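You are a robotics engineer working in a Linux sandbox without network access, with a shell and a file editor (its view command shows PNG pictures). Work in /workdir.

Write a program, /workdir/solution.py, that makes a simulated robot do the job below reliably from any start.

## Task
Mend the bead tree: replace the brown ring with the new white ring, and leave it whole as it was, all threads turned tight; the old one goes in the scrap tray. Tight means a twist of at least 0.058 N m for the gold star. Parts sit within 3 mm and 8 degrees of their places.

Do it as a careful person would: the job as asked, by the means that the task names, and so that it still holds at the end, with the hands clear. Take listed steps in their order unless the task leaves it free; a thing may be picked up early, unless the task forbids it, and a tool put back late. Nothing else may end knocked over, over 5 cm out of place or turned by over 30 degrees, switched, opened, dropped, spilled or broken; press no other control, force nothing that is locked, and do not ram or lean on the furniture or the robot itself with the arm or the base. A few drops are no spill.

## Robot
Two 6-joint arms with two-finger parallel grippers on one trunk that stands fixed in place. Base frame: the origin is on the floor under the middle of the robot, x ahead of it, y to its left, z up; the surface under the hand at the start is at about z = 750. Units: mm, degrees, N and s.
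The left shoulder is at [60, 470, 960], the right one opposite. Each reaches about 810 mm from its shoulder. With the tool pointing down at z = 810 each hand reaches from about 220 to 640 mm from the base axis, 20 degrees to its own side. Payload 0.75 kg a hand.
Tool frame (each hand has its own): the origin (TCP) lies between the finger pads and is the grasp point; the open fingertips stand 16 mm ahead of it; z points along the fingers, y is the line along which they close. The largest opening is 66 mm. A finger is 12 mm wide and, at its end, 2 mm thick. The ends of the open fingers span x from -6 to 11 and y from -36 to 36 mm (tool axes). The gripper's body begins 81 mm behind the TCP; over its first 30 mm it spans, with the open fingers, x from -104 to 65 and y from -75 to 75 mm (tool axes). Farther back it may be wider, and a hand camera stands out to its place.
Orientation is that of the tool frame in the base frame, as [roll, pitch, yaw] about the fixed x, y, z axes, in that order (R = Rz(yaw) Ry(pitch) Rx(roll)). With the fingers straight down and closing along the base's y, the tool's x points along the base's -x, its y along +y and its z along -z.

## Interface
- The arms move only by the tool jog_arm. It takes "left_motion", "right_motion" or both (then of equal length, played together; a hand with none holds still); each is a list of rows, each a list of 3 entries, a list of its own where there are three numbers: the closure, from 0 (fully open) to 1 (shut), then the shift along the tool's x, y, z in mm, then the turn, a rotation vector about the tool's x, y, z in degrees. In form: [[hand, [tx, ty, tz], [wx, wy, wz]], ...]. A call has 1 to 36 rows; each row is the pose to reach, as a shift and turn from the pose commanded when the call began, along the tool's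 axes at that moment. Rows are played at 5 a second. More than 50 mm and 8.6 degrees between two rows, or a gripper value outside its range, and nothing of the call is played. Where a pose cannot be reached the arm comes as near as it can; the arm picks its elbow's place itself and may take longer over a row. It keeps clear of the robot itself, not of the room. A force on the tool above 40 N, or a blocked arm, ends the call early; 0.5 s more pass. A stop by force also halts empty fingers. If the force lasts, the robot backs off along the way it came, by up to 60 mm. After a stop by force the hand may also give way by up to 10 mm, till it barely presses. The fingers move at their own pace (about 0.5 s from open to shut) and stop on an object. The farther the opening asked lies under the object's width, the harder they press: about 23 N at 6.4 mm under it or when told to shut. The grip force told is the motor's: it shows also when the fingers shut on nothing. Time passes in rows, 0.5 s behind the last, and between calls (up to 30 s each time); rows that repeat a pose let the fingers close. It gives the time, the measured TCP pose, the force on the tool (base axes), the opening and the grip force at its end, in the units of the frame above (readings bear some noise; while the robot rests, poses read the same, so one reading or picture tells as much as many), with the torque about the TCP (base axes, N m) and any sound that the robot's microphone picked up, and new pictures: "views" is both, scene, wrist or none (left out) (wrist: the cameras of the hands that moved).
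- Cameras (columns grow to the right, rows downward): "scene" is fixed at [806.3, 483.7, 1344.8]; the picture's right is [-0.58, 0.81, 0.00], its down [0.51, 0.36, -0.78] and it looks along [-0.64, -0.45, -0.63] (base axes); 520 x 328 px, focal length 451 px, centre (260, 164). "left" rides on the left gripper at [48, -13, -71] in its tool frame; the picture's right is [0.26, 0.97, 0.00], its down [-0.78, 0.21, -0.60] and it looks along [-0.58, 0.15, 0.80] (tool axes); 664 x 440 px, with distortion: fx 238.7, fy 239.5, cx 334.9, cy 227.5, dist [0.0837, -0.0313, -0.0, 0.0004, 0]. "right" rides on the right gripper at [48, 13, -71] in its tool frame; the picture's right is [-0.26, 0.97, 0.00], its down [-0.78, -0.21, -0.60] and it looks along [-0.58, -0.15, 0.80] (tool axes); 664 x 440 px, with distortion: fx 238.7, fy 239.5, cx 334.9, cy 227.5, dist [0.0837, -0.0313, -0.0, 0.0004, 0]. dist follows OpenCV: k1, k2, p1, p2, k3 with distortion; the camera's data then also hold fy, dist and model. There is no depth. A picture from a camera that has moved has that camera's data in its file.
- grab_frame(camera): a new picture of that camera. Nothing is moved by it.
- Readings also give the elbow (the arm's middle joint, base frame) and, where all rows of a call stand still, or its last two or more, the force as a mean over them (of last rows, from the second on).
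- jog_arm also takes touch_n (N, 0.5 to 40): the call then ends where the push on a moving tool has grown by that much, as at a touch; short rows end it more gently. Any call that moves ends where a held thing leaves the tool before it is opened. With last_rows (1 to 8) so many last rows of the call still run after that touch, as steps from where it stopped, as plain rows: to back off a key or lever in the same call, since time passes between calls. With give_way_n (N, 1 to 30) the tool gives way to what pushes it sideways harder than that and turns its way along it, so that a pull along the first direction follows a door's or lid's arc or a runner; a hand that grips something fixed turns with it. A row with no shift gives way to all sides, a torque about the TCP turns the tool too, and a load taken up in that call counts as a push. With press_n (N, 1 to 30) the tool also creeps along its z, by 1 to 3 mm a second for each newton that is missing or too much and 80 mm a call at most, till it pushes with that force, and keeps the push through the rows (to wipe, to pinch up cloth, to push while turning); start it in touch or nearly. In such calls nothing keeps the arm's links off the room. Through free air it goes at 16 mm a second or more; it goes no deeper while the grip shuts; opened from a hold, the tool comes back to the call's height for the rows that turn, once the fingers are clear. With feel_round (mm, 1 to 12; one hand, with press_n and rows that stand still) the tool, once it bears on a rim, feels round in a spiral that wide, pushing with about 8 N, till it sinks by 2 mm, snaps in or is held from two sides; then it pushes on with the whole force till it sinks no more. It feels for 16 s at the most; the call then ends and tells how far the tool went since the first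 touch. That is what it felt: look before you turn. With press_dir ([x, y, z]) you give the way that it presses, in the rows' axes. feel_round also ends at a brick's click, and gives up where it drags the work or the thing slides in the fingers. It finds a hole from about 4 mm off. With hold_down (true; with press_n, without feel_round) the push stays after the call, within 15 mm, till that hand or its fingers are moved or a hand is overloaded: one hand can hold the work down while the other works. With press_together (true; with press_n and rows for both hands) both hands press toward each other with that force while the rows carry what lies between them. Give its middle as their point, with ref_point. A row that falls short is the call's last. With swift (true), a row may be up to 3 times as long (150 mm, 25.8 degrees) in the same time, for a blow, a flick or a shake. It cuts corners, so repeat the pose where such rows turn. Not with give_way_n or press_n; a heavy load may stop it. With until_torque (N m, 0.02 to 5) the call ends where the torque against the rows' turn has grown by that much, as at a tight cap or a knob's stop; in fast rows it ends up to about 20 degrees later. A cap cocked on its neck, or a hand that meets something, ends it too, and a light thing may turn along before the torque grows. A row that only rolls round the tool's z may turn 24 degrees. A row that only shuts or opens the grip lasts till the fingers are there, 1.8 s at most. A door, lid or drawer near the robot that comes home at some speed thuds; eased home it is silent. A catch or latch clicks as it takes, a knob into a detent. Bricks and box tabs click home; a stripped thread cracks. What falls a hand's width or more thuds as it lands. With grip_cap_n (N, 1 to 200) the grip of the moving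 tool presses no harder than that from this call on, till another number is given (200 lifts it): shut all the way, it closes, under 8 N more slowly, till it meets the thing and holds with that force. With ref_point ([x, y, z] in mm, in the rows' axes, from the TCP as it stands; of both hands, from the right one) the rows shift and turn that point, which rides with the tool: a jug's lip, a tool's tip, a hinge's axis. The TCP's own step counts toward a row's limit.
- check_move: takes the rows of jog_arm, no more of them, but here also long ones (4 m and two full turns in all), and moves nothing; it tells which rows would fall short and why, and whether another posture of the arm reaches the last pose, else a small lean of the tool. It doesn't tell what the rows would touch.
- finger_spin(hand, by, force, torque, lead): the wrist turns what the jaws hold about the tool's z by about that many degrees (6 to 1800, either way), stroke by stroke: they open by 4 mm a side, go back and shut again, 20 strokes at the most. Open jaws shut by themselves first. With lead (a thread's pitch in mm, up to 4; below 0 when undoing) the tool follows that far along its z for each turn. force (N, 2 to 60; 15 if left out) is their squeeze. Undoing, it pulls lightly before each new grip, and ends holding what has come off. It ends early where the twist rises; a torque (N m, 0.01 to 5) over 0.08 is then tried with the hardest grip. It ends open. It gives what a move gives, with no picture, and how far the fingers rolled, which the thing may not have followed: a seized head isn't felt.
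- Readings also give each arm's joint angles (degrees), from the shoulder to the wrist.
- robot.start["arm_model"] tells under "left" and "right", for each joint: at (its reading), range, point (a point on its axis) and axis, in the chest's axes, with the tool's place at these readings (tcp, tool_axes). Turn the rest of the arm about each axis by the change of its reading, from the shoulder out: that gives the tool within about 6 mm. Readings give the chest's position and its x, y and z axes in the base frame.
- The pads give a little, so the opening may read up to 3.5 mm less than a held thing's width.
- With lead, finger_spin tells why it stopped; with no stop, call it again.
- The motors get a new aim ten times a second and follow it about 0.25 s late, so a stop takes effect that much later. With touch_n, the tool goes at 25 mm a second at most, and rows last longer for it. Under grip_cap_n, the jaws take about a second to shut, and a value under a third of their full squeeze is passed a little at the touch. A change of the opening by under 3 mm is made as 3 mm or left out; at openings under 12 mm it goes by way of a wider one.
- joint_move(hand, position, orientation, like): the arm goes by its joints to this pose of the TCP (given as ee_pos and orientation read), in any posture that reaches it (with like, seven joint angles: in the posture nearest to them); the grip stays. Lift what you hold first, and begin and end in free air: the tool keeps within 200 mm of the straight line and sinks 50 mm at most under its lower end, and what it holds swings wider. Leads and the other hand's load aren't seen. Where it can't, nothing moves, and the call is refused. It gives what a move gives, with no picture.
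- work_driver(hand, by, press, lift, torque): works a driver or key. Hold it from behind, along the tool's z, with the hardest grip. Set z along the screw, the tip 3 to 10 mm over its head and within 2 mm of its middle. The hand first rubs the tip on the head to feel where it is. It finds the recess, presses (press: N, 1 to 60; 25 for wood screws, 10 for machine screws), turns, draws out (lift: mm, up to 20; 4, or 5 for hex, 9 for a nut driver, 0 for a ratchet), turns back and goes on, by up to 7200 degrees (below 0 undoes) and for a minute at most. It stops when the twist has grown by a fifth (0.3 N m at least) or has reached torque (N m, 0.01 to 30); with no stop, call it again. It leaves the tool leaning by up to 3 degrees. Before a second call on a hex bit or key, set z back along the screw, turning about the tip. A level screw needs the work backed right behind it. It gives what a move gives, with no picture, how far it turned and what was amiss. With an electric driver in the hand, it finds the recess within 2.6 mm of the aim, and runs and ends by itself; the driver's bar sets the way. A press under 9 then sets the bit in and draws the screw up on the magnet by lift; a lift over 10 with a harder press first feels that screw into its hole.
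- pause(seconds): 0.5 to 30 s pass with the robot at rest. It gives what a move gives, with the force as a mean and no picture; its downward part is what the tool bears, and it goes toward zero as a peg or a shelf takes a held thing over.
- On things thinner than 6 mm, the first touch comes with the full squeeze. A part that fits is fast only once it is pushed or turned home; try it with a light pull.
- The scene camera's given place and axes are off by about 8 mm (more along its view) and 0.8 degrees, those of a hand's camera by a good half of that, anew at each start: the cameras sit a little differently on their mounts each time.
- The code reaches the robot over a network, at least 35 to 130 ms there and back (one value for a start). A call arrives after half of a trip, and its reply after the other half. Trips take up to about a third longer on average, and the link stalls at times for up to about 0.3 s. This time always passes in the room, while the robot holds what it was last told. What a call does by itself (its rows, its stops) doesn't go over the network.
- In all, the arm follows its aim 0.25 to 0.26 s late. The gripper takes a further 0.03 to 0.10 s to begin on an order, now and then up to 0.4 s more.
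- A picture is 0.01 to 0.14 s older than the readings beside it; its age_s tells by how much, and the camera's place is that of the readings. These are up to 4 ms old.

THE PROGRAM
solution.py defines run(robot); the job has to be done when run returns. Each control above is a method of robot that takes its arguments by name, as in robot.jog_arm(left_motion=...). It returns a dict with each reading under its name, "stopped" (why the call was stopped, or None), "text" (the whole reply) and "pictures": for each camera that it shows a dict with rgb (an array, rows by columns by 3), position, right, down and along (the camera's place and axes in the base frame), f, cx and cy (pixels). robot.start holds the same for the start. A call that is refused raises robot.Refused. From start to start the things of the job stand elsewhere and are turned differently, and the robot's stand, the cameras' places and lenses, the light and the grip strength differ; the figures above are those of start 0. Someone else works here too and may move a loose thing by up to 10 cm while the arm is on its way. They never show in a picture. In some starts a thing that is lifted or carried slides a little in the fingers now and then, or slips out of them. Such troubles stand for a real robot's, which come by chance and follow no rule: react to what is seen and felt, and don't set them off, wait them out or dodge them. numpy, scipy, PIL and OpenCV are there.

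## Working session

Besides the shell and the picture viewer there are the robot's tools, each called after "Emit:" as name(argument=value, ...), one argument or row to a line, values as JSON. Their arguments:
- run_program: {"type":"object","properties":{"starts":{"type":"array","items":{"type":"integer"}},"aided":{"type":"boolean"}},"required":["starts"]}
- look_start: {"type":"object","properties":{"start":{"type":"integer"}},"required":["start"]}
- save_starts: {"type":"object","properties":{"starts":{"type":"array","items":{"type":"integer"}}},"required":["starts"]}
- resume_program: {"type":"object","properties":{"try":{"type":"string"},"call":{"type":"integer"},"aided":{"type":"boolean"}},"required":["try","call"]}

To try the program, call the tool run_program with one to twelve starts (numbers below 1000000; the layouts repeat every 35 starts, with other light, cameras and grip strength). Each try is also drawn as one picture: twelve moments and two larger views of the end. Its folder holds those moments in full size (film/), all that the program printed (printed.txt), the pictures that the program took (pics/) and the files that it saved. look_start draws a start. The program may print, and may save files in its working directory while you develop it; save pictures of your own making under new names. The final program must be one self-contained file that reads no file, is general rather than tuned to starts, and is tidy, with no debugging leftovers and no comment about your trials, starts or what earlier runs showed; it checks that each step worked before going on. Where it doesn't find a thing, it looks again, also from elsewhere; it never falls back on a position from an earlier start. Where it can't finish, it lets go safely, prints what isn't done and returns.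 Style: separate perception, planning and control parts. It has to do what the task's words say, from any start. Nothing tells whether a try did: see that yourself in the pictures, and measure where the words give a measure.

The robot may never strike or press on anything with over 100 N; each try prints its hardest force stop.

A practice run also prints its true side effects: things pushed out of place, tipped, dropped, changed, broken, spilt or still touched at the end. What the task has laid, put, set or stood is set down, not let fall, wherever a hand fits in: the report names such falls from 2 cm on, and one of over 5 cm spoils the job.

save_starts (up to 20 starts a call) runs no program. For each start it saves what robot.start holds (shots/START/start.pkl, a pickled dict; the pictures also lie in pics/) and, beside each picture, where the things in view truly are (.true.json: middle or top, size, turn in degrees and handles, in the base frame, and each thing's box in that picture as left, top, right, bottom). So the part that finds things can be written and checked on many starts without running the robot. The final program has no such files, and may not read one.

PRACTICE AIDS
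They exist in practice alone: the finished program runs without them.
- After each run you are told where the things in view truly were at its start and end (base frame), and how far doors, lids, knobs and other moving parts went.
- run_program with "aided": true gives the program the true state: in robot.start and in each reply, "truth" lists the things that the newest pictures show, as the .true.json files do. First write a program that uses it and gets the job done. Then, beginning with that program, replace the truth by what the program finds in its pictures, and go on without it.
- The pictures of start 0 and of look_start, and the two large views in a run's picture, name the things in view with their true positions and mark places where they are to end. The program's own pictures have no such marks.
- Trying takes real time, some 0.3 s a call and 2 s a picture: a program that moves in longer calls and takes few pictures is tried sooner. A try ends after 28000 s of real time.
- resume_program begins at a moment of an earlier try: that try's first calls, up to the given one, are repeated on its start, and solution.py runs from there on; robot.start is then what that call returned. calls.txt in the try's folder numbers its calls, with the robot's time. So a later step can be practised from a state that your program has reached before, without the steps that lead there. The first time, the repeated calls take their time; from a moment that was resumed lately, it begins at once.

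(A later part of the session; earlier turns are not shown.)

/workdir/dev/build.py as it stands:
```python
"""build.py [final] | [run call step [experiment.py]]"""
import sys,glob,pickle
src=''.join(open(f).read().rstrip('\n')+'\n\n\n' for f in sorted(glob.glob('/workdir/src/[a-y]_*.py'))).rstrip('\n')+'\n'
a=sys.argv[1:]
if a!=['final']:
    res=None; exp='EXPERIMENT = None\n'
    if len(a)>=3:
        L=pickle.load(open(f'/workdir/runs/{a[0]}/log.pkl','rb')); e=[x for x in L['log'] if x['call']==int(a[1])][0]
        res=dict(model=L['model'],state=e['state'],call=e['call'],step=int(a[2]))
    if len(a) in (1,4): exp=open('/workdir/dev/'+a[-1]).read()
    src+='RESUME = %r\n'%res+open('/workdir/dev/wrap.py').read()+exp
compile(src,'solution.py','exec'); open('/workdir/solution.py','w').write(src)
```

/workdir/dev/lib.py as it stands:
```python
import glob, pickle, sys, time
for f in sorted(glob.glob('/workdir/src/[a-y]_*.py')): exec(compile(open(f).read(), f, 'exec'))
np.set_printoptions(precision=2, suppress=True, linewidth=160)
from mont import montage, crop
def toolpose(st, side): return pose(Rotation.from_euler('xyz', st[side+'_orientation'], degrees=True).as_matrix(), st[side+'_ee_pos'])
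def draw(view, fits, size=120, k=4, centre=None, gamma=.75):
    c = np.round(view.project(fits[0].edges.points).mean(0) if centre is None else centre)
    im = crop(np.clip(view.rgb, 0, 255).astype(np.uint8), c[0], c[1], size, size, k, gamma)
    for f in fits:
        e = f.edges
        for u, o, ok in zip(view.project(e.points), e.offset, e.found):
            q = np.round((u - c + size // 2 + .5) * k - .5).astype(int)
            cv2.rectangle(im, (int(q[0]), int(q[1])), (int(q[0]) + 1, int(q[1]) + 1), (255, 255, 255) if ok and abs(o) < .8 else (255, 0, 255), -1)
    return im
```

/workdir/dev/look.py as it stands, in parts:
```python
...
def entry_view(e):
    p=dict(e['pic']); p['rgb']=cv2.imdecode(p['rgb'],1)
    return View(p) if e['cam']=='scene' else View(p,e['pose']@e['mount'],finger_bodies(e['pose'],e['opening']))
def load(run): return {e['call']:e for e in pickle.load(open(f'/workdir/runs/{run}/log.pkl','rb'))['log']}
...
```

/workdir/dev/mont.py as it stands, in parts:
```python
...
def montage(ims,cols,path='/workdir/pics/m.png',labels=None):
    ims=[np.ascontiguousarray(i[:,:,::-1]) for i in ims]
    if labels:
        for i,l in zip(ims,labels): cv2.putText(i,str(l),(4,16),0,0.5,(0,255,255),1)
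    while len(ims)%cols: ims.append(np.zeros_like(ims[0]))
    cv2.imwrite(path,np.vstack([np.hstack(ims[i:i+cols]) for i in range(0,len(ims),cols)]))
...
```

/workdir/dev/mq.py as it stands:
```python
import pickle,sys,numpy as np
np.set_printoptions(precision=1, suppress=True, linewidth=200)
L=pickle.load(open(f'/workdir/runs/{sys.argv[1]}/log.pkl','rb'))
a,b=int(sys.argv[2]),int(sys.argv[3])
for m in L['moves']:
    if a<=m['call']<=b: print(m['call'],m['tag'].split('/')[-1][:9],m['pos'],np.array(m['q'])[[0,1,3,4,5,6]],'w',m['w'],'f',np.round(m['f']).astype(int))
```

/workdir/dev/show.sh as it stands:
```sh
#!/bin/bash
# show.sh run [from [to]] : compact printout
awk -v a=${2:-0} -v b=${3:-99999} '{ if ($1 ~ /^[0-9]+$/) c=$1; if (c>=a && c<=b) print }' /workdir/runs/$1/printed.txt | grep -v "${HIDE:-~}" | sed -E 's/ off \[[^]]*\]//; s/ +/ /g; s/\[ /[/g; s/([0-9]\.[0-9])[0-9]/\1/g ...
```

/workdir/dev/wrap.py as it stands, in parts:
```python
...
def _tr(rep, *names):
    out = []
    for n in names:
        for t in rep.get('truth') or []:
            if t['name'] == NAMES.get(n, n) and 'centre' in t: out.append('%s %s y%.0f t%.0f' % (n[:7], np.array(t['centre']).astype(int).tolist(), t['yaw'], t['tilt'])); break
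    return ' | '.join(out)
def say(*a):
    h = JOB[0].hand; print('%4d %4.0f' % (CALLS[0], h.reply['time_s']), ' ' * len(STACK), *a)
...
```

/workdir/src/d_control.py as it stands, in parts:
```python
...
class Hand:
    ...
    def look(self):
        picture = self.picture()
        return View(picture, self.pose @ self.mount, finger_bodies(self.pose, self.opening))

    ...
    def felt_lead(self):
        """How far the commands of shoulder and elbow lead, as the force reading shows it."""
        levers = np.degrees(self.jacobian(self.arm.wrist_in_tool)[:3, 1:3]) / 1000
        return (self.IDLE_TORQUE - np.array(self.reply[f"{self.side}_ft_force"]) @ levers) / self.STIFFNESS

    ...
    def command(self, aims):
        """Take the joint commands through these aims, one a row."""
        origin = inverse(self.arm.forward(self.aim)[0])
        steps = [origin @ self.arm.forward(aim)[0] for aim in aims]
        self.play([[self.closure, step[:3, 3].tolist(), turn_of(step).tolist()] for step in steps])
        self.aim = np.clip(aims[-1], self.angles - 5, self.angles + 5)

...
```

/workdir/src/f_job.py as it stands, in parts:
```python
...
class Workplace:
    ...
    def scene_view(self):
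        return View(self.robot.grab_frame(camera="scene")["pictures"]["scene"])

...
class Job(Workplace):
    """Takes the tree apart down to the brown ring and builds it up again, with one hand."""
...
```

```bash
cd /workdir; ls runs/028_start15 | head; W=200 dev/show.sh 028_start15 | tail -90
```

```text
calls.txt
film
film.png
log.pkl
pics
printed.txt
solution.py
 47 80 unscrew
 49 84 survey True [431.0 50.0 791.3] lean [7.9 -2.2 -0.1] plinth [436, 57, 793] y-92 t0
 60 102 turned -360 False z 40.9 hd -86 q6 170 star [436, 58, 846] y127 t0 | plinth [436, 58, 793] y-92 t0
 67 115 turned -360 False z 41.3 hd -86 q6 170 star [436, 57, 846] y-52 t0 | plinth [436, 57, 793] y-92 t0
 75 128 turned -360 False z 41.6 hd -86 q6 170 star [437, 57, 846] y128 t0 | plinth [437, 57, 793] y-92 t0
 83 142 turned -360 False z 42.0 hd -86 q6 170 star [437, 57, 847] y-52 t0 | plinth [437, 57, 793] y-92 t0
 92 157 turned -360 False z 42.3 hd -86 q6 170 star [437, 57, 847] y128 t0 | plinth [437, 57, 793] y-92 t0
 99 169 turned -360 False z 42.7 hd -86 q6 170 star [437, 57, 848] y-52 t0 | plinth [437, 57, 793] y-92 t0
 108 184 turned -360 False z 43.0 hd -86 q6 170 star [437, 57, 848] y127 t0 | plinth [437, 57, 793] y-92 t0
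 116 198 turned -360 False z 43.4 hd -86 q6 170 star [437, 57, 848] y-52 t0 | plinth [437, 57, 793] y-92 t0
 123 210 turned -360 False z 43.7 hd -85 q6 170 star [437, 57, 849] y127 t0 | plinth [437, 57, 793] y-92 t0
 131 224 turned -360 False z 44.1 hd -85 q6 170 star [437, 57, 849] y-53 t0 | plinth [437, 57, 793] y-92 t0
 138 236 turned -360 False z 44.4 hd -85 q6 169 star [437, 57, 849] y127 t0 | plinth [437, 57, 793] y-92 t0
 150 254 turned -360 False z 44.8 hd -85 q6 170 star [438, 57, 850] y-53 t0 | plinth [438, 57, 793] y-92 t0
 158 268 turned -360 False z 44.9 hd -85 q6 170 star [438, 57, 850] y127 t0 | plinth [438, 56, 793] y-92 t0
 163 274 pulled, felt [-0.5 -0.4]
 164 276 track [432.7 49.2 792.2] rel [0.0 0.0 5.5] held [0.7 0.1 34.8] [-1.4 0.0]
 164 276 lifts True
 165 278 set_down
 178 300 lowered False felt [1.1 0.3]
 178 300 release [384.5 204.1 751.3] table 752.8 star [384, 209, 767] y-1 t3
 181 304 set_aside:small green ring
 184 310 spot [440. 244. 752.8]
 184 310 lift_off:small green ring
 187 316 survey True [433.2 48.2 791.0] lean [7.7 -2.2 -0.1] plinth [438, 56, 793] y-92 t0
 195 328 grip 24.7 [3.1 0. 15.2] small g [438, 56, 825] y-92 t1
 197 332 track [432.6 49.3 791.4] rel [2.9 -0.0 7.4] held [2.0 0.4 16.0] [-1.0 0.4]
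 197 332 set_down
 212 354 lowered False felt [1.2 0.3 ]
 212 354 release [440.6 244.0 747.9] table 752.6 small g [437, 247, 755] y-95 t3
 215 359 set_aside:blue ring
 218 366 spot [328. 244. 752.5]
 218 366 lift_off:blue ring
 221 372 survey True [432.1 48.2 790.7] lean [7.7 -2.0 -0.1] plinth [437, 56, 793] y-92 t0
 228 382 grip 32.2 [2.4 0. 14.2] blue ri [438, 57, 816] y-91 t0
 230 387 track [432.3 50.1 791.2 ] rel [1.4 0.8 4.7] held [1.6 0.3 14.3] [0.0 0.1 ]
 230 387 set_down
 242 406 lowered False felt [1.3 0.4]
 242 406 release [327.4 245.4 750.2] table 752.2 blue ri [325, 250, 755] y-94 t4
 245 410 set_aside:red ring
 248 417 spot [388. 292. 752.2]
 248 417 lift_off:red ring
 251 423 survey True [432.7 48.9 790.7] lean [7.8 -2.6 -0.1] plinth [437, 57, 793] y-92 t0
 260 436 grip 40.2 [3.0 0. 15.2] red rin [437, 57, 806] y-91 t0
 262 441 track [431.9 51.1 791.5] rel [0.4 0.0 4.9 ] held [3.5 0.2 15.0] [0.3 0.4]
 262 441 set_down
 275 462 lowered False felt [1.1 0.3]
 275 462 release [388.9 292.0 749.2] table 752.3 red rin [386, 294, 755] y-94 t2
 278 466 scrap
 278 466 find_tray
 281 474 lift_off:brown ring
 284 480 survey True [431.1 49.8 791.4] lean [7.8 -2.3 -0.1] plinth [436, 58, 793] y-92 t0
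 291 492 grip 48.2 [2.5 0. 15. ] brown r [436, 57, 797] y-91 t0
 293 497 track [429.8 52.0 791.2] rel [0.8 -0.2 3.7] held [1.9 0.2 14.6] [-0.5 0.5]
 296 503 set_down
 300 509 STOP stopped in row 8 (left hand): the force on the tool passed its limit at 40 N (the readings are from after the stop); the commanded q [63. 66. 0. 32. 7. 60. 56.] F [7.8, -12.8, -0.6]
Trying again: stopped in row 8 (left hand): the force on the tool passed its limit at 40 N (the readings are from after the stop); the commanded pose is now the measured one
 300 511 recover
 302 515 scrap
 302 515 find_tray
 307 524 set_down
 311 532 lowered False felt [1.4 0.6]
Trying again: the brown ring finds no level place
 311 532 recover
 313 536 scrap
 313 536 find_tray
 317 544 set_down
 321 550 STOP stopped in row 7 (left hand): the force on the tool passed its limit at 40 N (the readings are from after the stop); the commanded q [64. 66. 0. 32. 7. 60. 62.] F [5.7, -10.9, 0.2]
Trying again: stopped in row 7 (left hand): the force on the tool passed its limit at 40 N (the readings are from after the stop); the commanded pose is now the measured one
 321 552 recover
 323 556 scrap
 323 556 find_tray
 328 565 set_down
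 332 571 STOP stopped in row 7 (left hand): the force on the tool passed its limit at 40 N (the readings are from after the stop); the commanded q [64. 66. 0. 32. 6. 60. 62.] F [10.2, -21.3, -3.5]
Trying again: stopped in row 7 (left hand): the force on the tool passed its limit at 40 N (the readings are from after the stop); the commanded pose is now the measured one
 332 573 recover
 334 577 scrap
 334 577 find_tray
 335 577 STOP stopped in row 7 (left hand): the held thing left the tool; the commanded pose is now the measured one q [64. 42. 0. 44. 6. 84. 64.] F [-7.6, 13.9, -3.7]
 335 577 NOTE [('heard', 'thud')]
Trying again: stopped in row 7 (left hand): the held thing left the tool; the commanded pose is now the measured one
 335 579 recover
Traceback (most recent call last):
 File "solution.py", line 1836, in run
 try: (EXPERIMENT or _run)(Spy(robot))
 File "solution.py", line 1734, in run
 job.attempt(action)
 File "solution.py", line 1433, in attempt
 raise Trouble("it went wrong too often")
<run_path>.Trouble: it went wrong too often
```

```bash
cd /workdir; python3 dev/mq.py 028_start15 291 336; python3 - <<'E'
import pickle
L=pickle.load(open('/workdir/runs/028_start15/log.pkl','rb'))
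for e in L['log']:
    if e['call'] in (280,296,298,309,319):
        print(e['call'], e['state']['extra']['tray'], [(t['name'],t.get('centre'),t.get('yaw'),t.get('size')) for t in e['truth'] if 'tray' in t['name'] or 'brown' in t['name']])
print([e['call'] for e in L['log'] if e['call']>278])
E
```

```text
291 grip:brow [434.1, 50.1, 815.5] [45.8 48.7 60.7  7.7 66.6 42.8] w 48.2 f [ 8 -9  4]
292 lift_off: [432.6, 51.6, 861.1] [45.8 45.4 57.9  7.5 73.3 43.4] w 48.2 f [ 2 -2 -5]
293 track_tre [432.7, 51.5, 861.6] [45.8 45.4 57.8  7.5 73.3 43.4] w 48.2 f [ 3 -2 -4]
294 scrap [431.7, 51.8, 894.2] [45.7 44.3 53.6  7.5 79.4 43.8] w 48.2 f [ 0  0 -6]
295 scrap [323.4, -67.5, 919.1] [62.2 53.  32.5  5.1 87.6 62. ] w 48.2 f [ 2 -2  2]
296 scrap [323.4, -67.4, 919.0] [62.2 53.  32.6  5.1 87.6 62.1] w 48.2 f [-5  7 -1]
297 set_down [344.2, -132.8, 901.6] [63.4 56.2 32.9  5.  66.1 57.8] w 48.0 f [-10  21  -2]
298 set_down [345.7, -138.6, 820.9] [63.4 65.  30.4  5.5 62.2 56.9] w 48.0 f [-16  31   4]
299 set_down [345.7, -138.9, 821.1] [63.4 65.  30.3  5.5 62.2 56.9] w 48.0 f [-9 20  5]
300 set_down [342.6, -139.5, 804.6] [63.4 65.7 32.2  6.6 59.7 56.1] w 48.0 f [  8 -13  -1]
301 recover [342.6, -139.4, 804.5] [63.4 65.7 32.2  6.6 59.7 56.1] w 48.0 f [  7 -13   0]
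302 recover [341.4, -136.6, 888.7] [63.4 57.6 32.7  6.3 65.1 57.1] w 48.0 f [ 4 -8 -4]
303 find_tray [340.5, -136.0, 894.7] [63.4 56.6 33.5  6.4 65.  57.1] w 48.0 f [ 13 -25  -1]
304 find_tray [284.0, -28.3, 1002.8] [63.8 36.9 46.1  5.5 91.1 64.3] w 48.0 f [  8 -14   2]
305 find_tray [283.8, -28.3, 1002.9] [63.8 36.9 46.1  5.5 91.1 64.3] w 48.0 f [  7 -12   1]
306 scrap [320.4, -66.3, 919.5] [62.1 52.7 33.1  6.1 87.8 62.2] w 48.0 f [-12  20  -4]
307 scrap [320.5, -66.3, 919.5] [62.1 52.7 33.1  6.1 87.9 62.2] w 48.0 f [-12  20  -4]
308 set_down [340.1, -138.8, 897.9] [63.7 57.8 30.7  5.9 66.5 63.7] w 48.0 f [-1  4  0]
309 set_down [339.4, -137.9, 813.3] [63.6 64.6 32.6  6.5 60.9 62.1] w 48.0 f [-11  21   1]
310 set_down [339.5, -137.9, 813.4] [63.6 64.6 32.6  6.5 60.9 62.1] w 48.0 f [-11  20   1]
311 set_down [341.4, -141.7, 808.0] [63.5 65.6 31.8  6.9 59.8 61.9] w 48.0 f [-6 10  8]
312 recover [341.5, -141.5, 805.6] [63.5 65.7 32.1  6.9 59.3 61.9] w 48.0 f [  6 -12  -1]
313 recover [340.9, -139.4, 890.9] [63.5 57.5 32.8  6.4 64.3 62.8] w 47.8 f [-3  6 -5]
314 find_tray [281.9, -30.9, 1001.9] [64.1 36.9 46.3  5.7 90.5 64.6] w 47.8 f [ 4 -7 -1]
315 find_tray [280.4, -30.7, 1002.0] [64.2 36.9 46.2  5.7 90.8 64.7] w 47.8 f [ 4 -8  0]
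316 scrap [320.3, -67.3, 919.9] [62.2 52.5 33.2  5.8 87.6 62.7] w 47.8 f [-11  20  -4]
317 scrap [320.5, -67.4, 920.0] [62.2 52.5 33.2  5.8 87.6 62.7] w 47.8 f [-11  20  -3]
318 set_down [339.9, -137.8, 898.3] [63.5 56.9 32.4  6.7 65.6 63. ] w 47.8 f [ 5 -8  4]
319 set_down [340.4, -138.2, 813.0] [63.5 65.1 31.7  6.9 61.5 62. ] w 47.8 f [-11  22   1]
320 set_down [340.4, -138.3, 813.0] [63.5 65.1 31.6  6.9 61.5 62. ] w 47.7 f [-11  22   2]
321 set_down [342.3, -141.8, 809.9] [63.5 65.5 31.6  6.8 60.  62. ] w 47.7 f [  6 -11   0]
322 recover [342.4, -141.7, 816.0] [63.5 65.2 31.2  6.8 60.7 62. ] w 47.7 f [-12  23   1]
323 recover [340.6, -139.0, 888.1] [63.5 57.7 32.6  6.7 64.5 62.7] w 47.7 f [ 0  0 -6]
324 find_tray [340.5, -138.7, 896.2] [63.5 56.7 33.4  6.6 64.3 63. ] w 47.7 f [ 5 -9 -4]
325 find_tray [282.1, -30.6, 1001.3] [64.1 37.2 45.9  5.5 91.  64.6] w 47.7 f [  7 -14   1]
326 find_tray [282.1, -30.3, 1001.4] [64.1 37.2 45.9  5.5 91.1 64.7] w 47.7 f [  7 -14   1]
327 scrap [320.9, -67.5, 917.8] [62.2 53.6 31.5  5.7 88.7 62.5] w 47.7 f [-10  16  -4]
328 scrap [321.1, -67.6, 917.9] [62.2 53.6 31.4  5.7 88.7 62.5] w 47.7 f [-9 16 -2]
329 set_down [339.9, -137.0, 900.7] [63.5 56.7 32.2  6.4 66.  63.2] w 47.7 f [-3  7  2]
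330 set_down [339.1, -138.1, 814.2] [63.7 64.1 33.4  6.5 60.3 62.7] w 47.7 f [-10  21   2]
331 set_down [339.0, -138.3, 814.3] [63.7 64.1 33.3  6.5 60.3 62.7] w 47.7 f [-9 19  2]
332 set_down [341.4, -142.6, 809.0] [63.7 65.6 31.7  6.5 59.6 62.3] w 47.7 f [ 10 -21  -4]
333 recover [340.9, -141.6, 806.8] [63.7 65.6 32.   6.5 59.6 62.3] w 47.7 f [  8 -18  -1]
334 recover [340.0, -140.4, 895.1] [63.7 57.  32.9  6.3 64.2 63.2] w 47.7 f [ 13 -25  -1]
335 find_tray [296.8, -57.6, 972.2] [63.9 41.7 43.8  5.6 84.4 64.3] w 0.0 f [-8 14 -4]
336 recover [297.0, -58.3, 972.3] [63.9 41.8 43.7  5.6 84.3 64.3] w 0.0 f [ 2 -4  0]
296 [[0.10452846326765347, -0.9945218953682734, 0.0, 334.0], [0.9945218953682734, 0.10452846326765347, 0.0, -138.0], [0.0, 0.0, 1.0, 756.2563582871567], [0.0, 0.0, 0.0, 1.0]] [('brown ring', [329.0, -58.0, 899.0], -88.0, [49.0, 49.0, 9.0]), ('scrap tray', None, -90.0, [104.0, 84.0]), ('scrap tray', [360.0, -130.0, 760.0], -90.0, [110.0, 90.0, 20.0])]
[281, 284, 287, 289, 293, 296, 299, 305, 307, 310, 315, 317, 320, 326, 328, 331]
```

View /workdir/runs/028_start15/film.png

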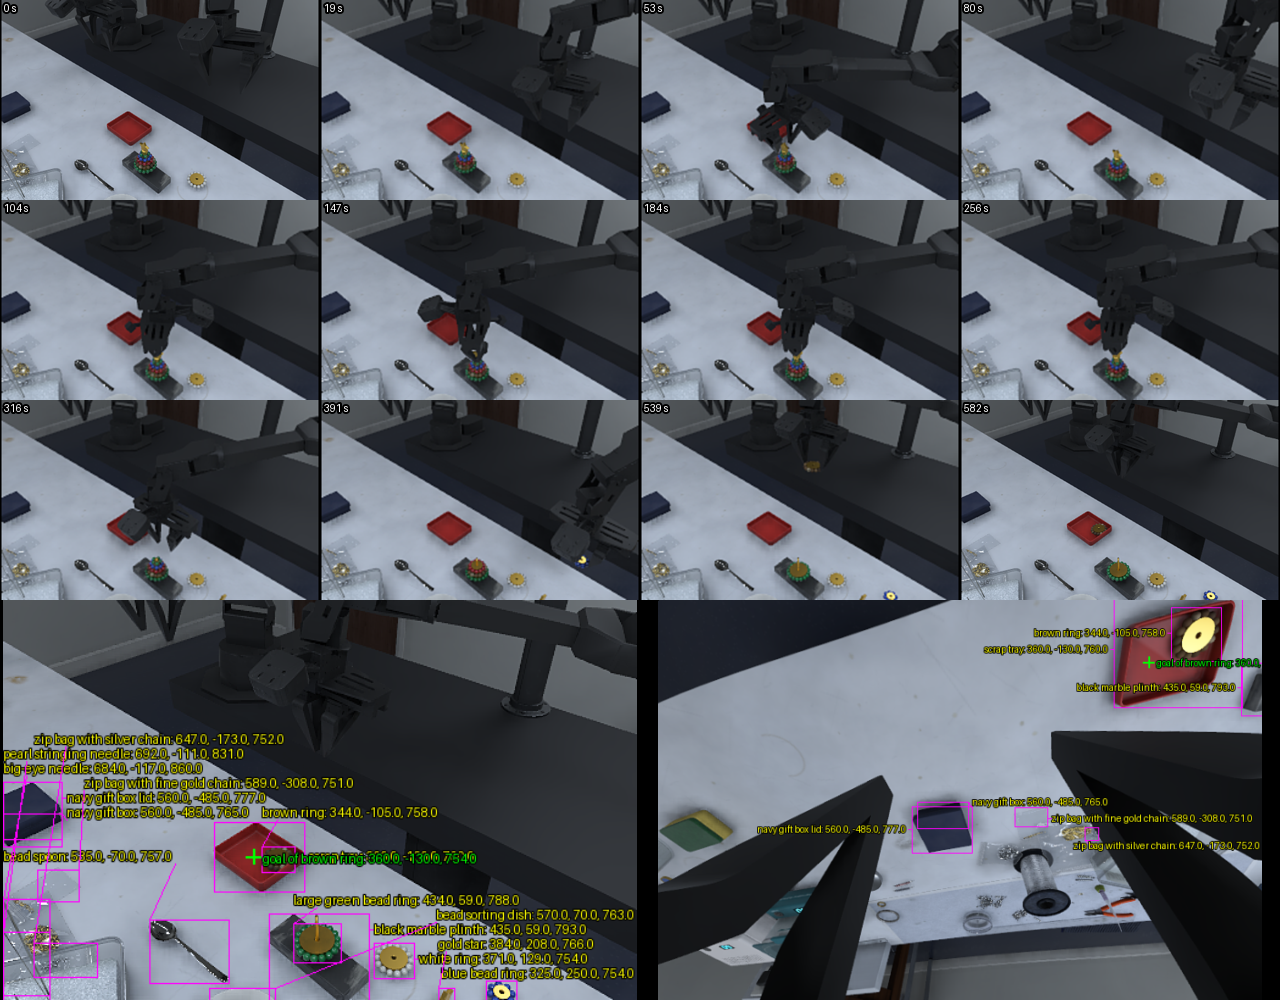

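```bash
cd /workdir; python3 - <<'E'
import sys; sys.argv=['x']
exec(open('/workdir/dev/look.py').read())
L=load('028_start15'); ims=[]
for c in (296,299,307,310,317,320,331):
    e=L[c]
    print(c, e['pose'][:3,3], e['pose'][:3,2], np.array(e['state']['extra']['tray'])[:3,3], [(t['name'],t.get('centre'),t.get('yaw'),t.get('tilt')) for t in e['truth'] if ('tray' in t['name'] or 'brown' in t['name']) and 'centre' in t], np.array(e['state']['load'][1])[:3,3])
    if c in (296,299,320,331): ims.append(np.clip(entry_view(e).rgb,0,255).astype(np.uint8))
montage(ims,2)
E
grep -n "" runs/028_start15/calls.txt | sed -n '298,302p' | cut -c1-600
```

```text
296 [323.4 -67.4 919. ] [ 0.02 -0.01 -1.  ] [ 334.   -138.    756.26] [('brown ring', [329.0, -58.0, 899.0], -88.0, 4), ('scrap tray', [360.0, -130.0, 760.0], -90.0, 0)] [ 1.94  0.21 14.63]
299 [ 345.7 -138.9  821.1] [ 0.13 -0.25 -0.96] [ 342.   -140.    756.92] [('brown ring', [350.0, -133.0, 798.0], -100.0, 19), ('scrap tray', [360.0, -130.0, 760.0], -90.0, 0)] [ 1.94  0.21 14.63]
307 [320.5 -66.3 919.5] [-0.   -0.01 -1.  ] [ 332.   -138.    756.92] [('brown ring', [326.0, -58.0, 899.0], -91.0, 3), ('scrap tray', [360.0, -130.0, 760.0], -90.0, 0)] [ 1.64  0.3  15.27]
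310 [ 339.5 -137.9  813.4] [ 0.12 -0.25 -0.96] [ 340.   -142.    756.92] [('brown ring', [343.0, -133.0, 790.0], -94.0, 18), ('scrap tray', [360.0, -130.0, 760.0], -90.0, 0)] [ 1.64  0.3  15.27]
317 [320.5 -67.4 920. ] [ 0.01 -0.01 -1.  ] [ 332.   -140.    756.92] [('brown ring', [326.0, -58.0, 900.0], -94.0, 3), ('scrap tray', [360.0, -130.0, 760.0], -90.0, 0)] [ 1.61  0.32 15.22]
320 [ 340.4 -138.3  813. ] [ 0.11 -0.25 -0.96] [ 340.   -142.    756.92] [('brown ring', [344.0, -133.0, 790.0], -97.0, 18), ('scrap tray', [360.0, -130.0, 760.0], -90.0, 0)] [ 1.61  0.32 15.22]
331 [ 339.  -138.3  814.3] [ 0.12 -0.25 -0.96] [ 340.   -142.    756.92] [('brown ring', [343.0, -134.0, 791.0], -97.0, 18), ('scrap tray', [360.0, -130.0, 760.0], -90.0, 0)] [ 1.69  0.29 15.28]
298:298 507.7 s jog_arm
299:299 508.8 s jog_arm
300:300 511.4 s jog_arm
301:301 512.5 s jog_arm
302:302 515.3 s jog_arm
```

View /workdir/pics/m.png

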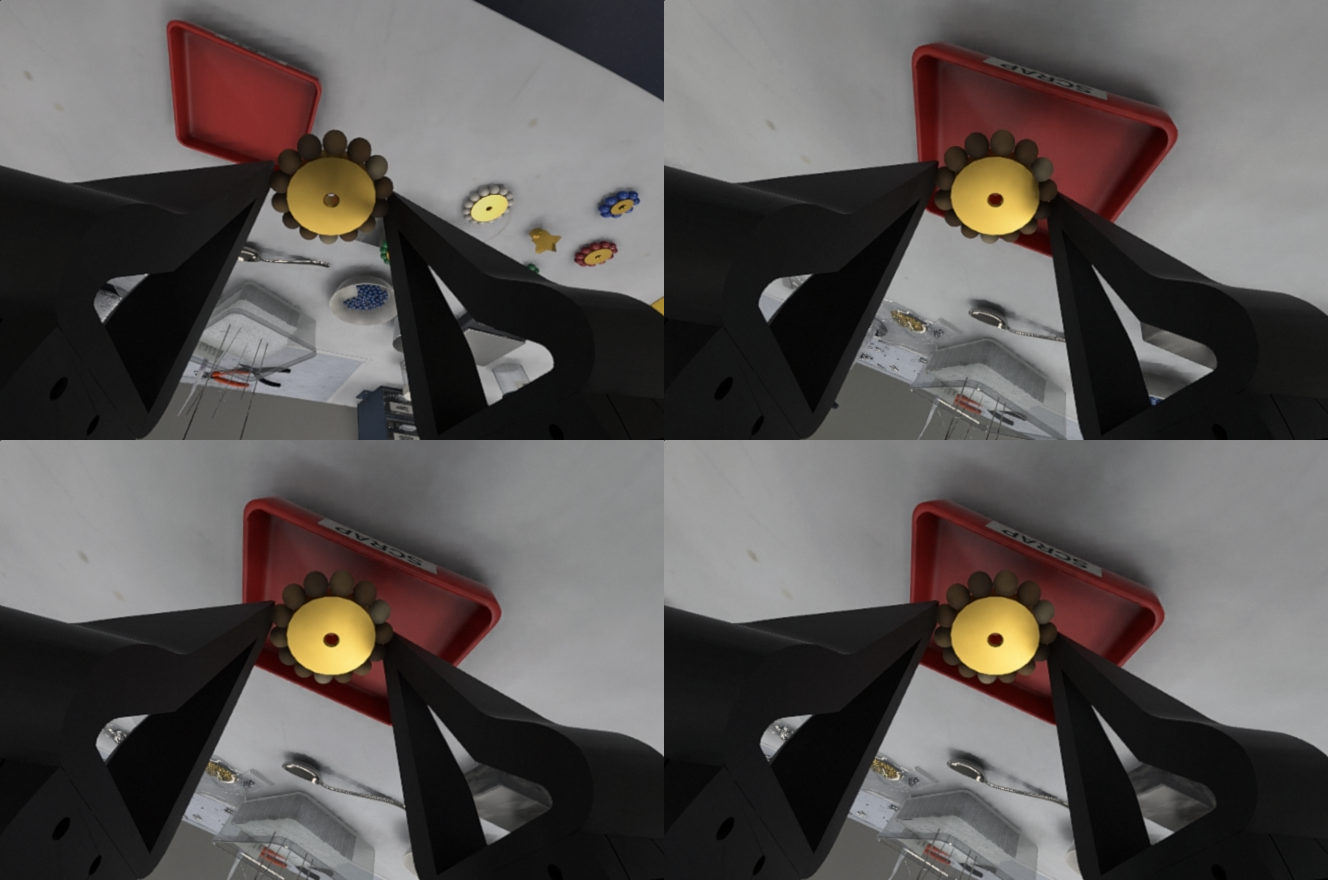

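```bash
cd /workdir; python3 - <<'E'
import pickle,glob,numpy as np
np.set_printoptions(precision=2, suppress=True, linewidth=200)
st=pickle.load(open('shots/15/start.pkl','rb'))
m=st['arm_model']['left']
for k in m: print(k, np.array(m[k]).tolist())
for r in sorted(glob.glob('runs/*/log.pkl')):
    L=pickle.load(open(r,'rb'))
    if isinstance(L,dict) and L.get('moves'):
        q=np.array([x['q'] for x in L['moves']]); i=q[:,1].argmax(); print(r, q[i], L['moves'][i]['pos'])
L=pickle.load(open('runs/028_start15/log.pkl','rb'))
for x in L['moves']:
    if x['call'] in (300,321,335): print(x['text'])
E
```

```text
at [51.4, 14.45, 0.01, 75.9, 0.02, 90.92, 51.11]
range [[-175.0, 175.0], [-104.0, 70.0], [0.0, 0.0], [2.0, 178.0], [-175.0, 175.0], [-105.0, 126.0], [-175.0, 175.0]]
point [[60.0, 470.0, -48.1], [60.0, 470.0, 0.0], [60.0, 470.0, 0.0], [142.7, 366.4, 275.6], [267.5, 210.1, 274.4], [329.9, 132.0, 273.8], [328.4, 133.7, 169.1]]
axis [[0.0, 0.0, -1.0], [0.7815, 0.6239, 0.0], [0.0, 0.0, 0.0], [0.7815, 0.6239, 0.0], [-0.6239, 0.7815, 0.0061], [0.7815, 0.6239, -0.0004], [0.0141, -0.017, 0.9998]]
slides [False, False, False, False, False, False, False]
tcp [327.1, 135.4, 74.1]
tool_axes [[-0.9999, 0.0042, 0.0134], [0.0044, 0.9998, 0.017], [-0.0133, 0.017, -0.9998]]
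runs/015_start10/log.pkl [43.2 54.1  0.  30.4 -0.1 95.4 43.3] [480.6, 74.9, 916.1]
runs/015_start11/log.pkl [37.1 55.1  0.  33.5 -1.7 91.6 37. ] [525.3, 125.2, 890.6]
runs/015_start13/log.pkl [36.5 55.1  0.  29.7  0.  95.1 36.5] [525.6, 125.4, 910.5]
runs/015_start16/log.pkl [50.2 55.3  0.  33.9  0.6 92.5 50. ] [426.0, 27.0, 886.4]
runs/015_start2/log.pkl [48.8 55.5  0.  31.2  4.3 93.5 49. ] [430.9, 24.4, 899.1]
runs/015_start20/log.pkl [43.6 54.2  0.  31.7 -0.2 93.  43.8] [481.3, 69.7, 908.9]
runs/015_start23/log.pkl [50.2 56.4  0.  31.6  0.4 93.9 50.2] [428.2, 26.8, 887.4]
runs/015_start24/log.pkl [50.1 57.7  0.  29.   0.7 95.7 50.1] [428.1, 26.4, 887.8]
runs/015_start34/log.pkl [50.5 52.4  0.  33.7  0.1 92.9 49.7] [426.8, -24.6, 916.8]
runs/015_start69/log.pkl [50.6 54.1  0.  30.8  0.2 94.6 50.4] [426.5, -22.5, 914.4]
runs/015_start7/log.pkl [49.8 55.3  0.  29.4  0.2 95.2 49.8] [433.3, 26.9, 909.4]
runs/015_start9/log.pkl [52.9 56.   0.  33.2 -5.7 90.5 53. ] [428.0, 17.1, 883.8]
runs/016_start15/log.pkl [ 48.   53.4   0.   42.4   7.6  79.6 -46.2] [436.0, 12.7, 864.1]
runs/017_start15/log.pkl [ 48.   53.5   0.   42.3   7.3  81.7 -48. ] [432.1, 18.8, 862.9]
runs/018_start1/log.pkl [50.1 53.9  0.  31.3 -0.5 95.2 50.1] [429.8, 29.8, 913.6]
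runs/018_start11/log.pkl [49.9 54.5  0.  29.6  0.1 96.4 50.1] [430.0, 29.2, 917.0]
runs/018_start15/log.pkl [49.8 55.5  0.  37.6  0.1 87.9 49.8] [432.5, 29.2, 865.3]
runs/019_start1/log.pkl [49.5 38.5  0.  63.7  0.5 79.9 49.2] [396.0, 73.9, 895.1]
runs/019_start11/log.pkl [36.4 55.6  0.  30.5 -1.8 96.1 36.3] [524.9, 135.4, 901.3]
runs/020_start11/log.pkl [ 34.2  59.3   0.   31.6   4.2  87.5 123.1] [542.9, 124.3, 858.3]
runs/020_start15/log.pkl [47.6 59.2  0.  32.6  8.1 85.6 47.2] [441.8, 9.8, 856.0]
runs/021_start15/log.pkl [47.8 53.7  0.  39.3  7.3 83.9 47.9] [436.2, 18.2, 876.2]
runs/022_start15/log.pkl [47.8 53.4  0.  36.8  7.3 85.9 47.9] [437.7, 16.2, 892.6]
runs/023_start15/log.pkl [47.6 55.3  0.  32.3  7.2 88.3 47.8] [442.6, 14.0, 897.3]
runs/024_start1/log.pkl [ 50.   40.5   0.   67.5  -0.5  74.9 -39.4] [392.7, 76.2, 857.7]
runs/026_start1/log.pkl [49.4 39.2  0.  67.6  0.1 75.6 49.5] [394.7, 79.1, 868.2]
runs/027_start1/log.pkl [48.8 41.2  0.  64.2  2.3 78.7 48. ] [394.7, 75.3, 867.8]
runs/028_start1/log.pkl [64.9 68.   0.  31.2  0.1 79.1 65. ] [315.5, -75.6, 769.1]
runs/028_start15/log.pkl [63.4 65.7  0.  32.2  6.6 59.7 56.1] [342.6, -139.5, 804.6]
time_s: 511.4
left_ee_pos: [342.6, -139.5, 804.6]
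left_orientation: [-157.6, 6.7, 176.3]
left_ft_force: [7.8, -12.8, -0.6]
left_mean force: [-14.9, 28.31, 6.49]
left_wrist_torque: [0.11, 0.09, -0.02]
left_width: 48.0
left_grip_force: 30.4
left_joint angles: [63.4, 65.7, 0.0, 32.2, 6.6, 59.7, 56.1]
left_elbow: [192.9, 204.2, 1029.0]
right_ee_pos: [318.1, -378.8, 1039.5]
right_orientation: [179.3, 0.0, -180.0]
right_ft_force: [-1.0, 0.0, 0.1]
right_mean force: [-0.34, 0.24, 0.35]
right_wrist_torque: [-0.02, 0.0, 0.0]
right_width: 66.0
right_grip_force: 0.0
right_joint angles: [19.0, -16.1, 0.0, 111.0, 0.7, 85.0, 18.9]
right_elbow: [36.1, -478.0, 1264.9]
left joints allow a turn about the tool's z of: [230.0, -120.0]
chest position: [-0.1, -0.1, 960.0]
chest axes: [[1.0, 0.0, 0.0], [0.0, 1.0, 0.0], [0.0, 0.0, 1.0]]
stops so far: 1, the hardest at 40 N
stopped in row 8 (left hand): the force on the tool passed its limit at 40 N (the readings are from after the stop); the commanded pose is now the measured one
time_s: 552.4
left_ee_pos: [342.3, -141.8, 809.9]
left_orientation: [-156.6, 4.5, -178.3]
left_ft_force: [5.7, -10.9, 0.2]
left_mean force: [-11.77, 23.24, 8.13]
left_wrist_torque: [0.12, 0.05, -0.03]
left_width: 47.7
left_grip_force: 29.1
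left_joint angles: [63.5, 65.5, 0.0, 31.6, 6.8, 60.0, 62.0]
left_elbow: [193.0, 204.0, 1030.1]
right_ee_pos: [318.1, -378.8, 1039.5]
right_orientation: [179.3, 0.0, -180.0]
right_ft_force: [0.8, 0.5, -0.7]
right_mean force: [0.14, -0.08, -0.26]
right_wrist_torque: [0.01, 0.02, -0.01]
right_width: 66.0
right_grip_force: 0.1
right_joint angles: [19.0, -16.1, 0.0, 111.0, 0.7, 85.0, 18.9]
right_elbow: [36.1, -478.0, 1264.9]
left joints allow a turn about the tool's z of: [230.0, -110.0]
chest position: [-0.1, -0.1, 960.0]
chest axes: [[1.0, 0.0, 0.0], [0.0, 1.0, 0.0], [0.0, 0.0, 1.0]]
stops so far: 2, the hardest at 40 N
stopped in row 7 (left hand): the force on the tool passed its limit at 40 N (the readings are from after the stop); the commanded pose is now the measured one
time_s: 579.4
left_ee_pos: [296.8, -57.6, 972.2]
left_orientation: [-168.5, -0.7, -179.6]
left_ft_force: [-7.6, 13.9, -3.7]
left_wrist_torque: [-0.02, -0.03, 0.01]
left_width: 0.0
left_grip_force: 24.8
left_joint angles: [63.9, 41.7, 0.0, 43.8, 5.6, 84.4, 64.3]
left_elbow: [167.0, 251.0, 1144.0]
right_ee_pos: [318.1, -378.8, 1039.5]
right_orientation: [179.3, 0.0, -180.0]
right_ft_force: [-0.5, -0.8, -0.5]
right_wrist_torque: [0.04, -0.01, 0.0]
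right_width: 66.0
right_grip_force: 0.0
right_joint angles: [19.0, -16.1, 0.0, 111.0, 0.7, 85.0, 18.9]
right_elbow: [36.1, -478.0, 1264.9]
left joints allow a turn about the tool's z of: [240.0, -110.0]
chest position: [-0.1, -0.1, 960.0]
chest axes: [[1.0, 0.0, 0.0], [0.0, 1.0, 0.0], [0.0, 0.0, 1.0]]
heard: thud
stops so far: 3, the hardest at 40 N
stopped in row 7 (left hand): the held thing left the tool; the commanded pose is now the measured one
```

```bash
cd /workdir; cat > dev/exp.py <<'E'
def EXPERIMENT(robot):
    job = Job(robot); h = job.hand
    def st(tag): say(tag, h.reading[:3,3], 'q', h.angles, 'felt', h.felt_lead(), 'tq', h.reply['left_wrist_torque'])
    st('start')
    for k in range(9):
        try: h.command([h.aim + [0, 0.3, 0, 0, 0, 0]])
        except Mishap as m: print(m)
        st('down')
        if h.felt_lead()[0] > 1.6: break
    job.scene_view(); h.look()
    say(_tr(h.reply, 'brown ring'))
E
python3 dev/build.py 028_start15 299 6 exp.py
```

```text
(no output)
```

Emit:
resume_program(
  try="028_start15",
  call=299,
  aided=true,
)

```text
start 15: the program ran to its end; ended at 520 s after 11 calls; force stops 2, the hardest at 40 N; side effects: tree worn is still touched; picture: runs/029_start15/film.png
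truly, at the start (base frame, mm): large green bead ring middle [440.0, 20.0, 788.0], turned -90.0 degrees; white ring middle [371.0, 129.0, 754.0], turned 152.0 degrees; red bead ring middle [440.0, 20.0, 806.0], turned -90.0 degrees; blue bead ring middle [440.0, 20.0, 815.0], turned -90.0 degrees; small green bead ring middle [440.0, 20.0, 824.0], turned -90.0 degrees; gold star middle [440.0, 20.0, 845.0], turned -90.0 degrees; brown ring middle [440.0, 20.0, 797.0], turned -90.0 degrees; scrap tray top [360.0, -130.0, 754.0], turned -90.0 degrees; scrap tray middle [360.0, -130.0, 760.0], turned -90.0 degrees; black marble plinth middle [440.0, 20.0, 793.0], turned -90.0 degrees; bead spoon middle [535.0, -70.0, 757.0], turned -85.0 degrees; tare key middle [544.0, 259.0, 768.0], slid to -0.0 (shut 0.0, open 2.0); big-eye needle middle [684.0, -117.0, 860.0], turned -120.0 degrees; bead sorting dish middle [570.0, 70.0, 763.0], turned -90.0 degrees; zip bag with fine gold chain middle [589.0, -308.0, 751.0], turned -90.0 degrees; steel weighing cup middle [610.0, 175.0, 770.0], turned -90.0 degrees
truly, at the end (base frame, mm): large green bead ring middle [434.0, 59.0, 788.0], turned -92.0 degrees; white ring middle [371.0, 129.0, 754.0], turned 152.0 degrees; blue bead ring middle [325.0, 250.0, 754.0], turned -94.0 degrees; gold star middle [384.0, 208.0, 766.0], turned -1.0 degrees; brown ring middle [347.0, -129.0, 783.0], turned -100.0 degrees; scrap tray top [360.0, -130.0, 754.0], turned -90.0 degrees; scrap tray middle [360.0, -130.0, 760.0], turned -90.0 degrees; bead spoon middle [535.0, -70.0, 757.0], turned -85.0 degrees; black marble plinth middle [435.0, 59.0, 793.0], turned -91.0 degrees; bead sorting dish middle [570.0, 70.0, 763.0], turned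 -90.0 degrees; zip bag with silver chain middle [647.0, -173.0, 752.0], turned -90.0 degrees; zip bag with fine gold chain middle [589.0, -308.0, 751.0], turned -90.0 degrees; big zip bag with gold chain middle [650.0, -242.0, 759.0], turned -90.0 degrees; zip bag with fine gold chain mouth middle [633.0, -306.0, 751.0], turned to -0.0 degrees (shut -60.0, open 60.0); big-eye needle middle [684.0, -117.0, 860.0], turned -120.0 degrees; pearl stringing needle middle [692.0, -111.0, 831.0], turned -120.0 degrees
truly, parts that move: tare key slides from 0 (shut) to 2 (open) mm: -0 at the start, -0 to -0 on the way, -0 at the end; zip bag with fine gold chain mouth turns from -60 (shut) to 60 (open) degrees: -0 at the start, -0 to -0 on the way, -0 at the end
row 3 (left hand): the force on the tool passed its limit at 40 N (the readings are from after the stop); the commanded q [64. 66.  0. 32.  6. 62. 57.] F [9.8, -21.3, -3.8]
stopped in row 3 (left hand): the force on the tool passed its limit at 40 N (the readings are from after the stop); the commanded pose is now the measured one
 308  519  down [ 343.3 -134.8  806. ] q [63.43 65.57 31.77  5.59 61.5  56.91] felt [-0.61 -0.04] tq [0.14, 0.05, 0.04]
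 310  520  brown r [347, -129, 783] y-100 t17
```

```bash
cd /workdir; dev/show.sh 029_start15; ls runs/029_start15/pics runs/029_start15/film
```

```text
 299 509 start [345.5 -138.9 821.4] q [63.4 65. 30.3 5.5 62.1 56.9] felt [0.9 0.1] tq [0.0, 0.0, 0.0]
 300 510 down [344.8 -138.1 812. ] q [63.4 65.4 31.1 5.5 61.1 56.9] felt [0.3 0.2] tq [0.1, 0.0, 0.0]
 301 511 down [344.3 -138.4 817.3] q [63.4 65.0 30.8 5.6 61.8 56.8] felt [1.3 0.1] tq [-0.1, 0.0, 0.0]
 302 511 STOP stopped in row 1 (left hand): the force on the tool passed its limit at 40 N (the readings are from after the stop); the commanded q [64. 65. 0. 31. 6. 62. 
stopped in row 1 (left hand): the force on the tool passed its limit at 40 N (the readings are from after the stop); the commanded pose is now the measured one
 302 512 down [345. -139.2 817.2] q [63.4 65.2 30.5 5.5 61.6 56.9] felt [-0.0 0.1] tq [0.1, 0.0, 0.0]
 303 513 down [344.1 -137.5 817.7] q [63.4 64.9 30.9 5.6 62.1 56.8 ] felt [0.6 -0.0] tq [-0.0, -0.0, -0.0]
 304 514 down [343.4 -136.4 814. ] q [63.4 65.1 31.2 5.6 62.0 56.8 ] felt [0.6 -0.0] tq [-0.0, -0.1, 0.0]
 305 515 down [344.5 -138.7 814.6] q [63.4 65.3 30.9 5.6 61.4 56.8] felt [0.3 0.2] tq [0.1, 0.0, 0.0]
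 306 516 down [344. -136.4 813.8] q [63.4 65.1 31.2 5.5 61.8 56.8] felt [1.0 0.0] tq [-0.0, -0.0, -0.0]
 307 518 down [342.5 -133.2 801. ] q [63.4 65.6 32.6 5.5 61. 56.9 ] felt [0.2 -0.1] tq [-0.0, -0.1, 0.0]
 308 518 STOP stopped in row 3 (left hand): the force on the tool passed its limit at 40 N (the readings are from after the stop); the commanded q [64. 66. 0. 32. 6. 62. 
stopped in row 3 (left hand): the force on the tool passed its limit at 40 N (the readings are from after the stop); the commanded pose is now the measured one
 308 519 down [343.3 -134.8 806. ] q [63.4 65.5 31.7 5.5 61.5 56.9] felt [-0.6 -0.0] tq [0.1, 0.0, 0.0]
 310 520 brown r [347, -129, 783] y-100 t17
runs/029_start15/film:
00_0s.png
01_25s.png
02_48s.png
03_86s.png
04_110s.png
05_139s.png
06_175s.png
07_218s.png
08_270s.png
09_372s.png
10_459s.png
11_520s.png

runs/029_start15/pics:
345_left.json
345_left.png
356_scene.json
356_scene.png
357_left.json
357_left.png
```

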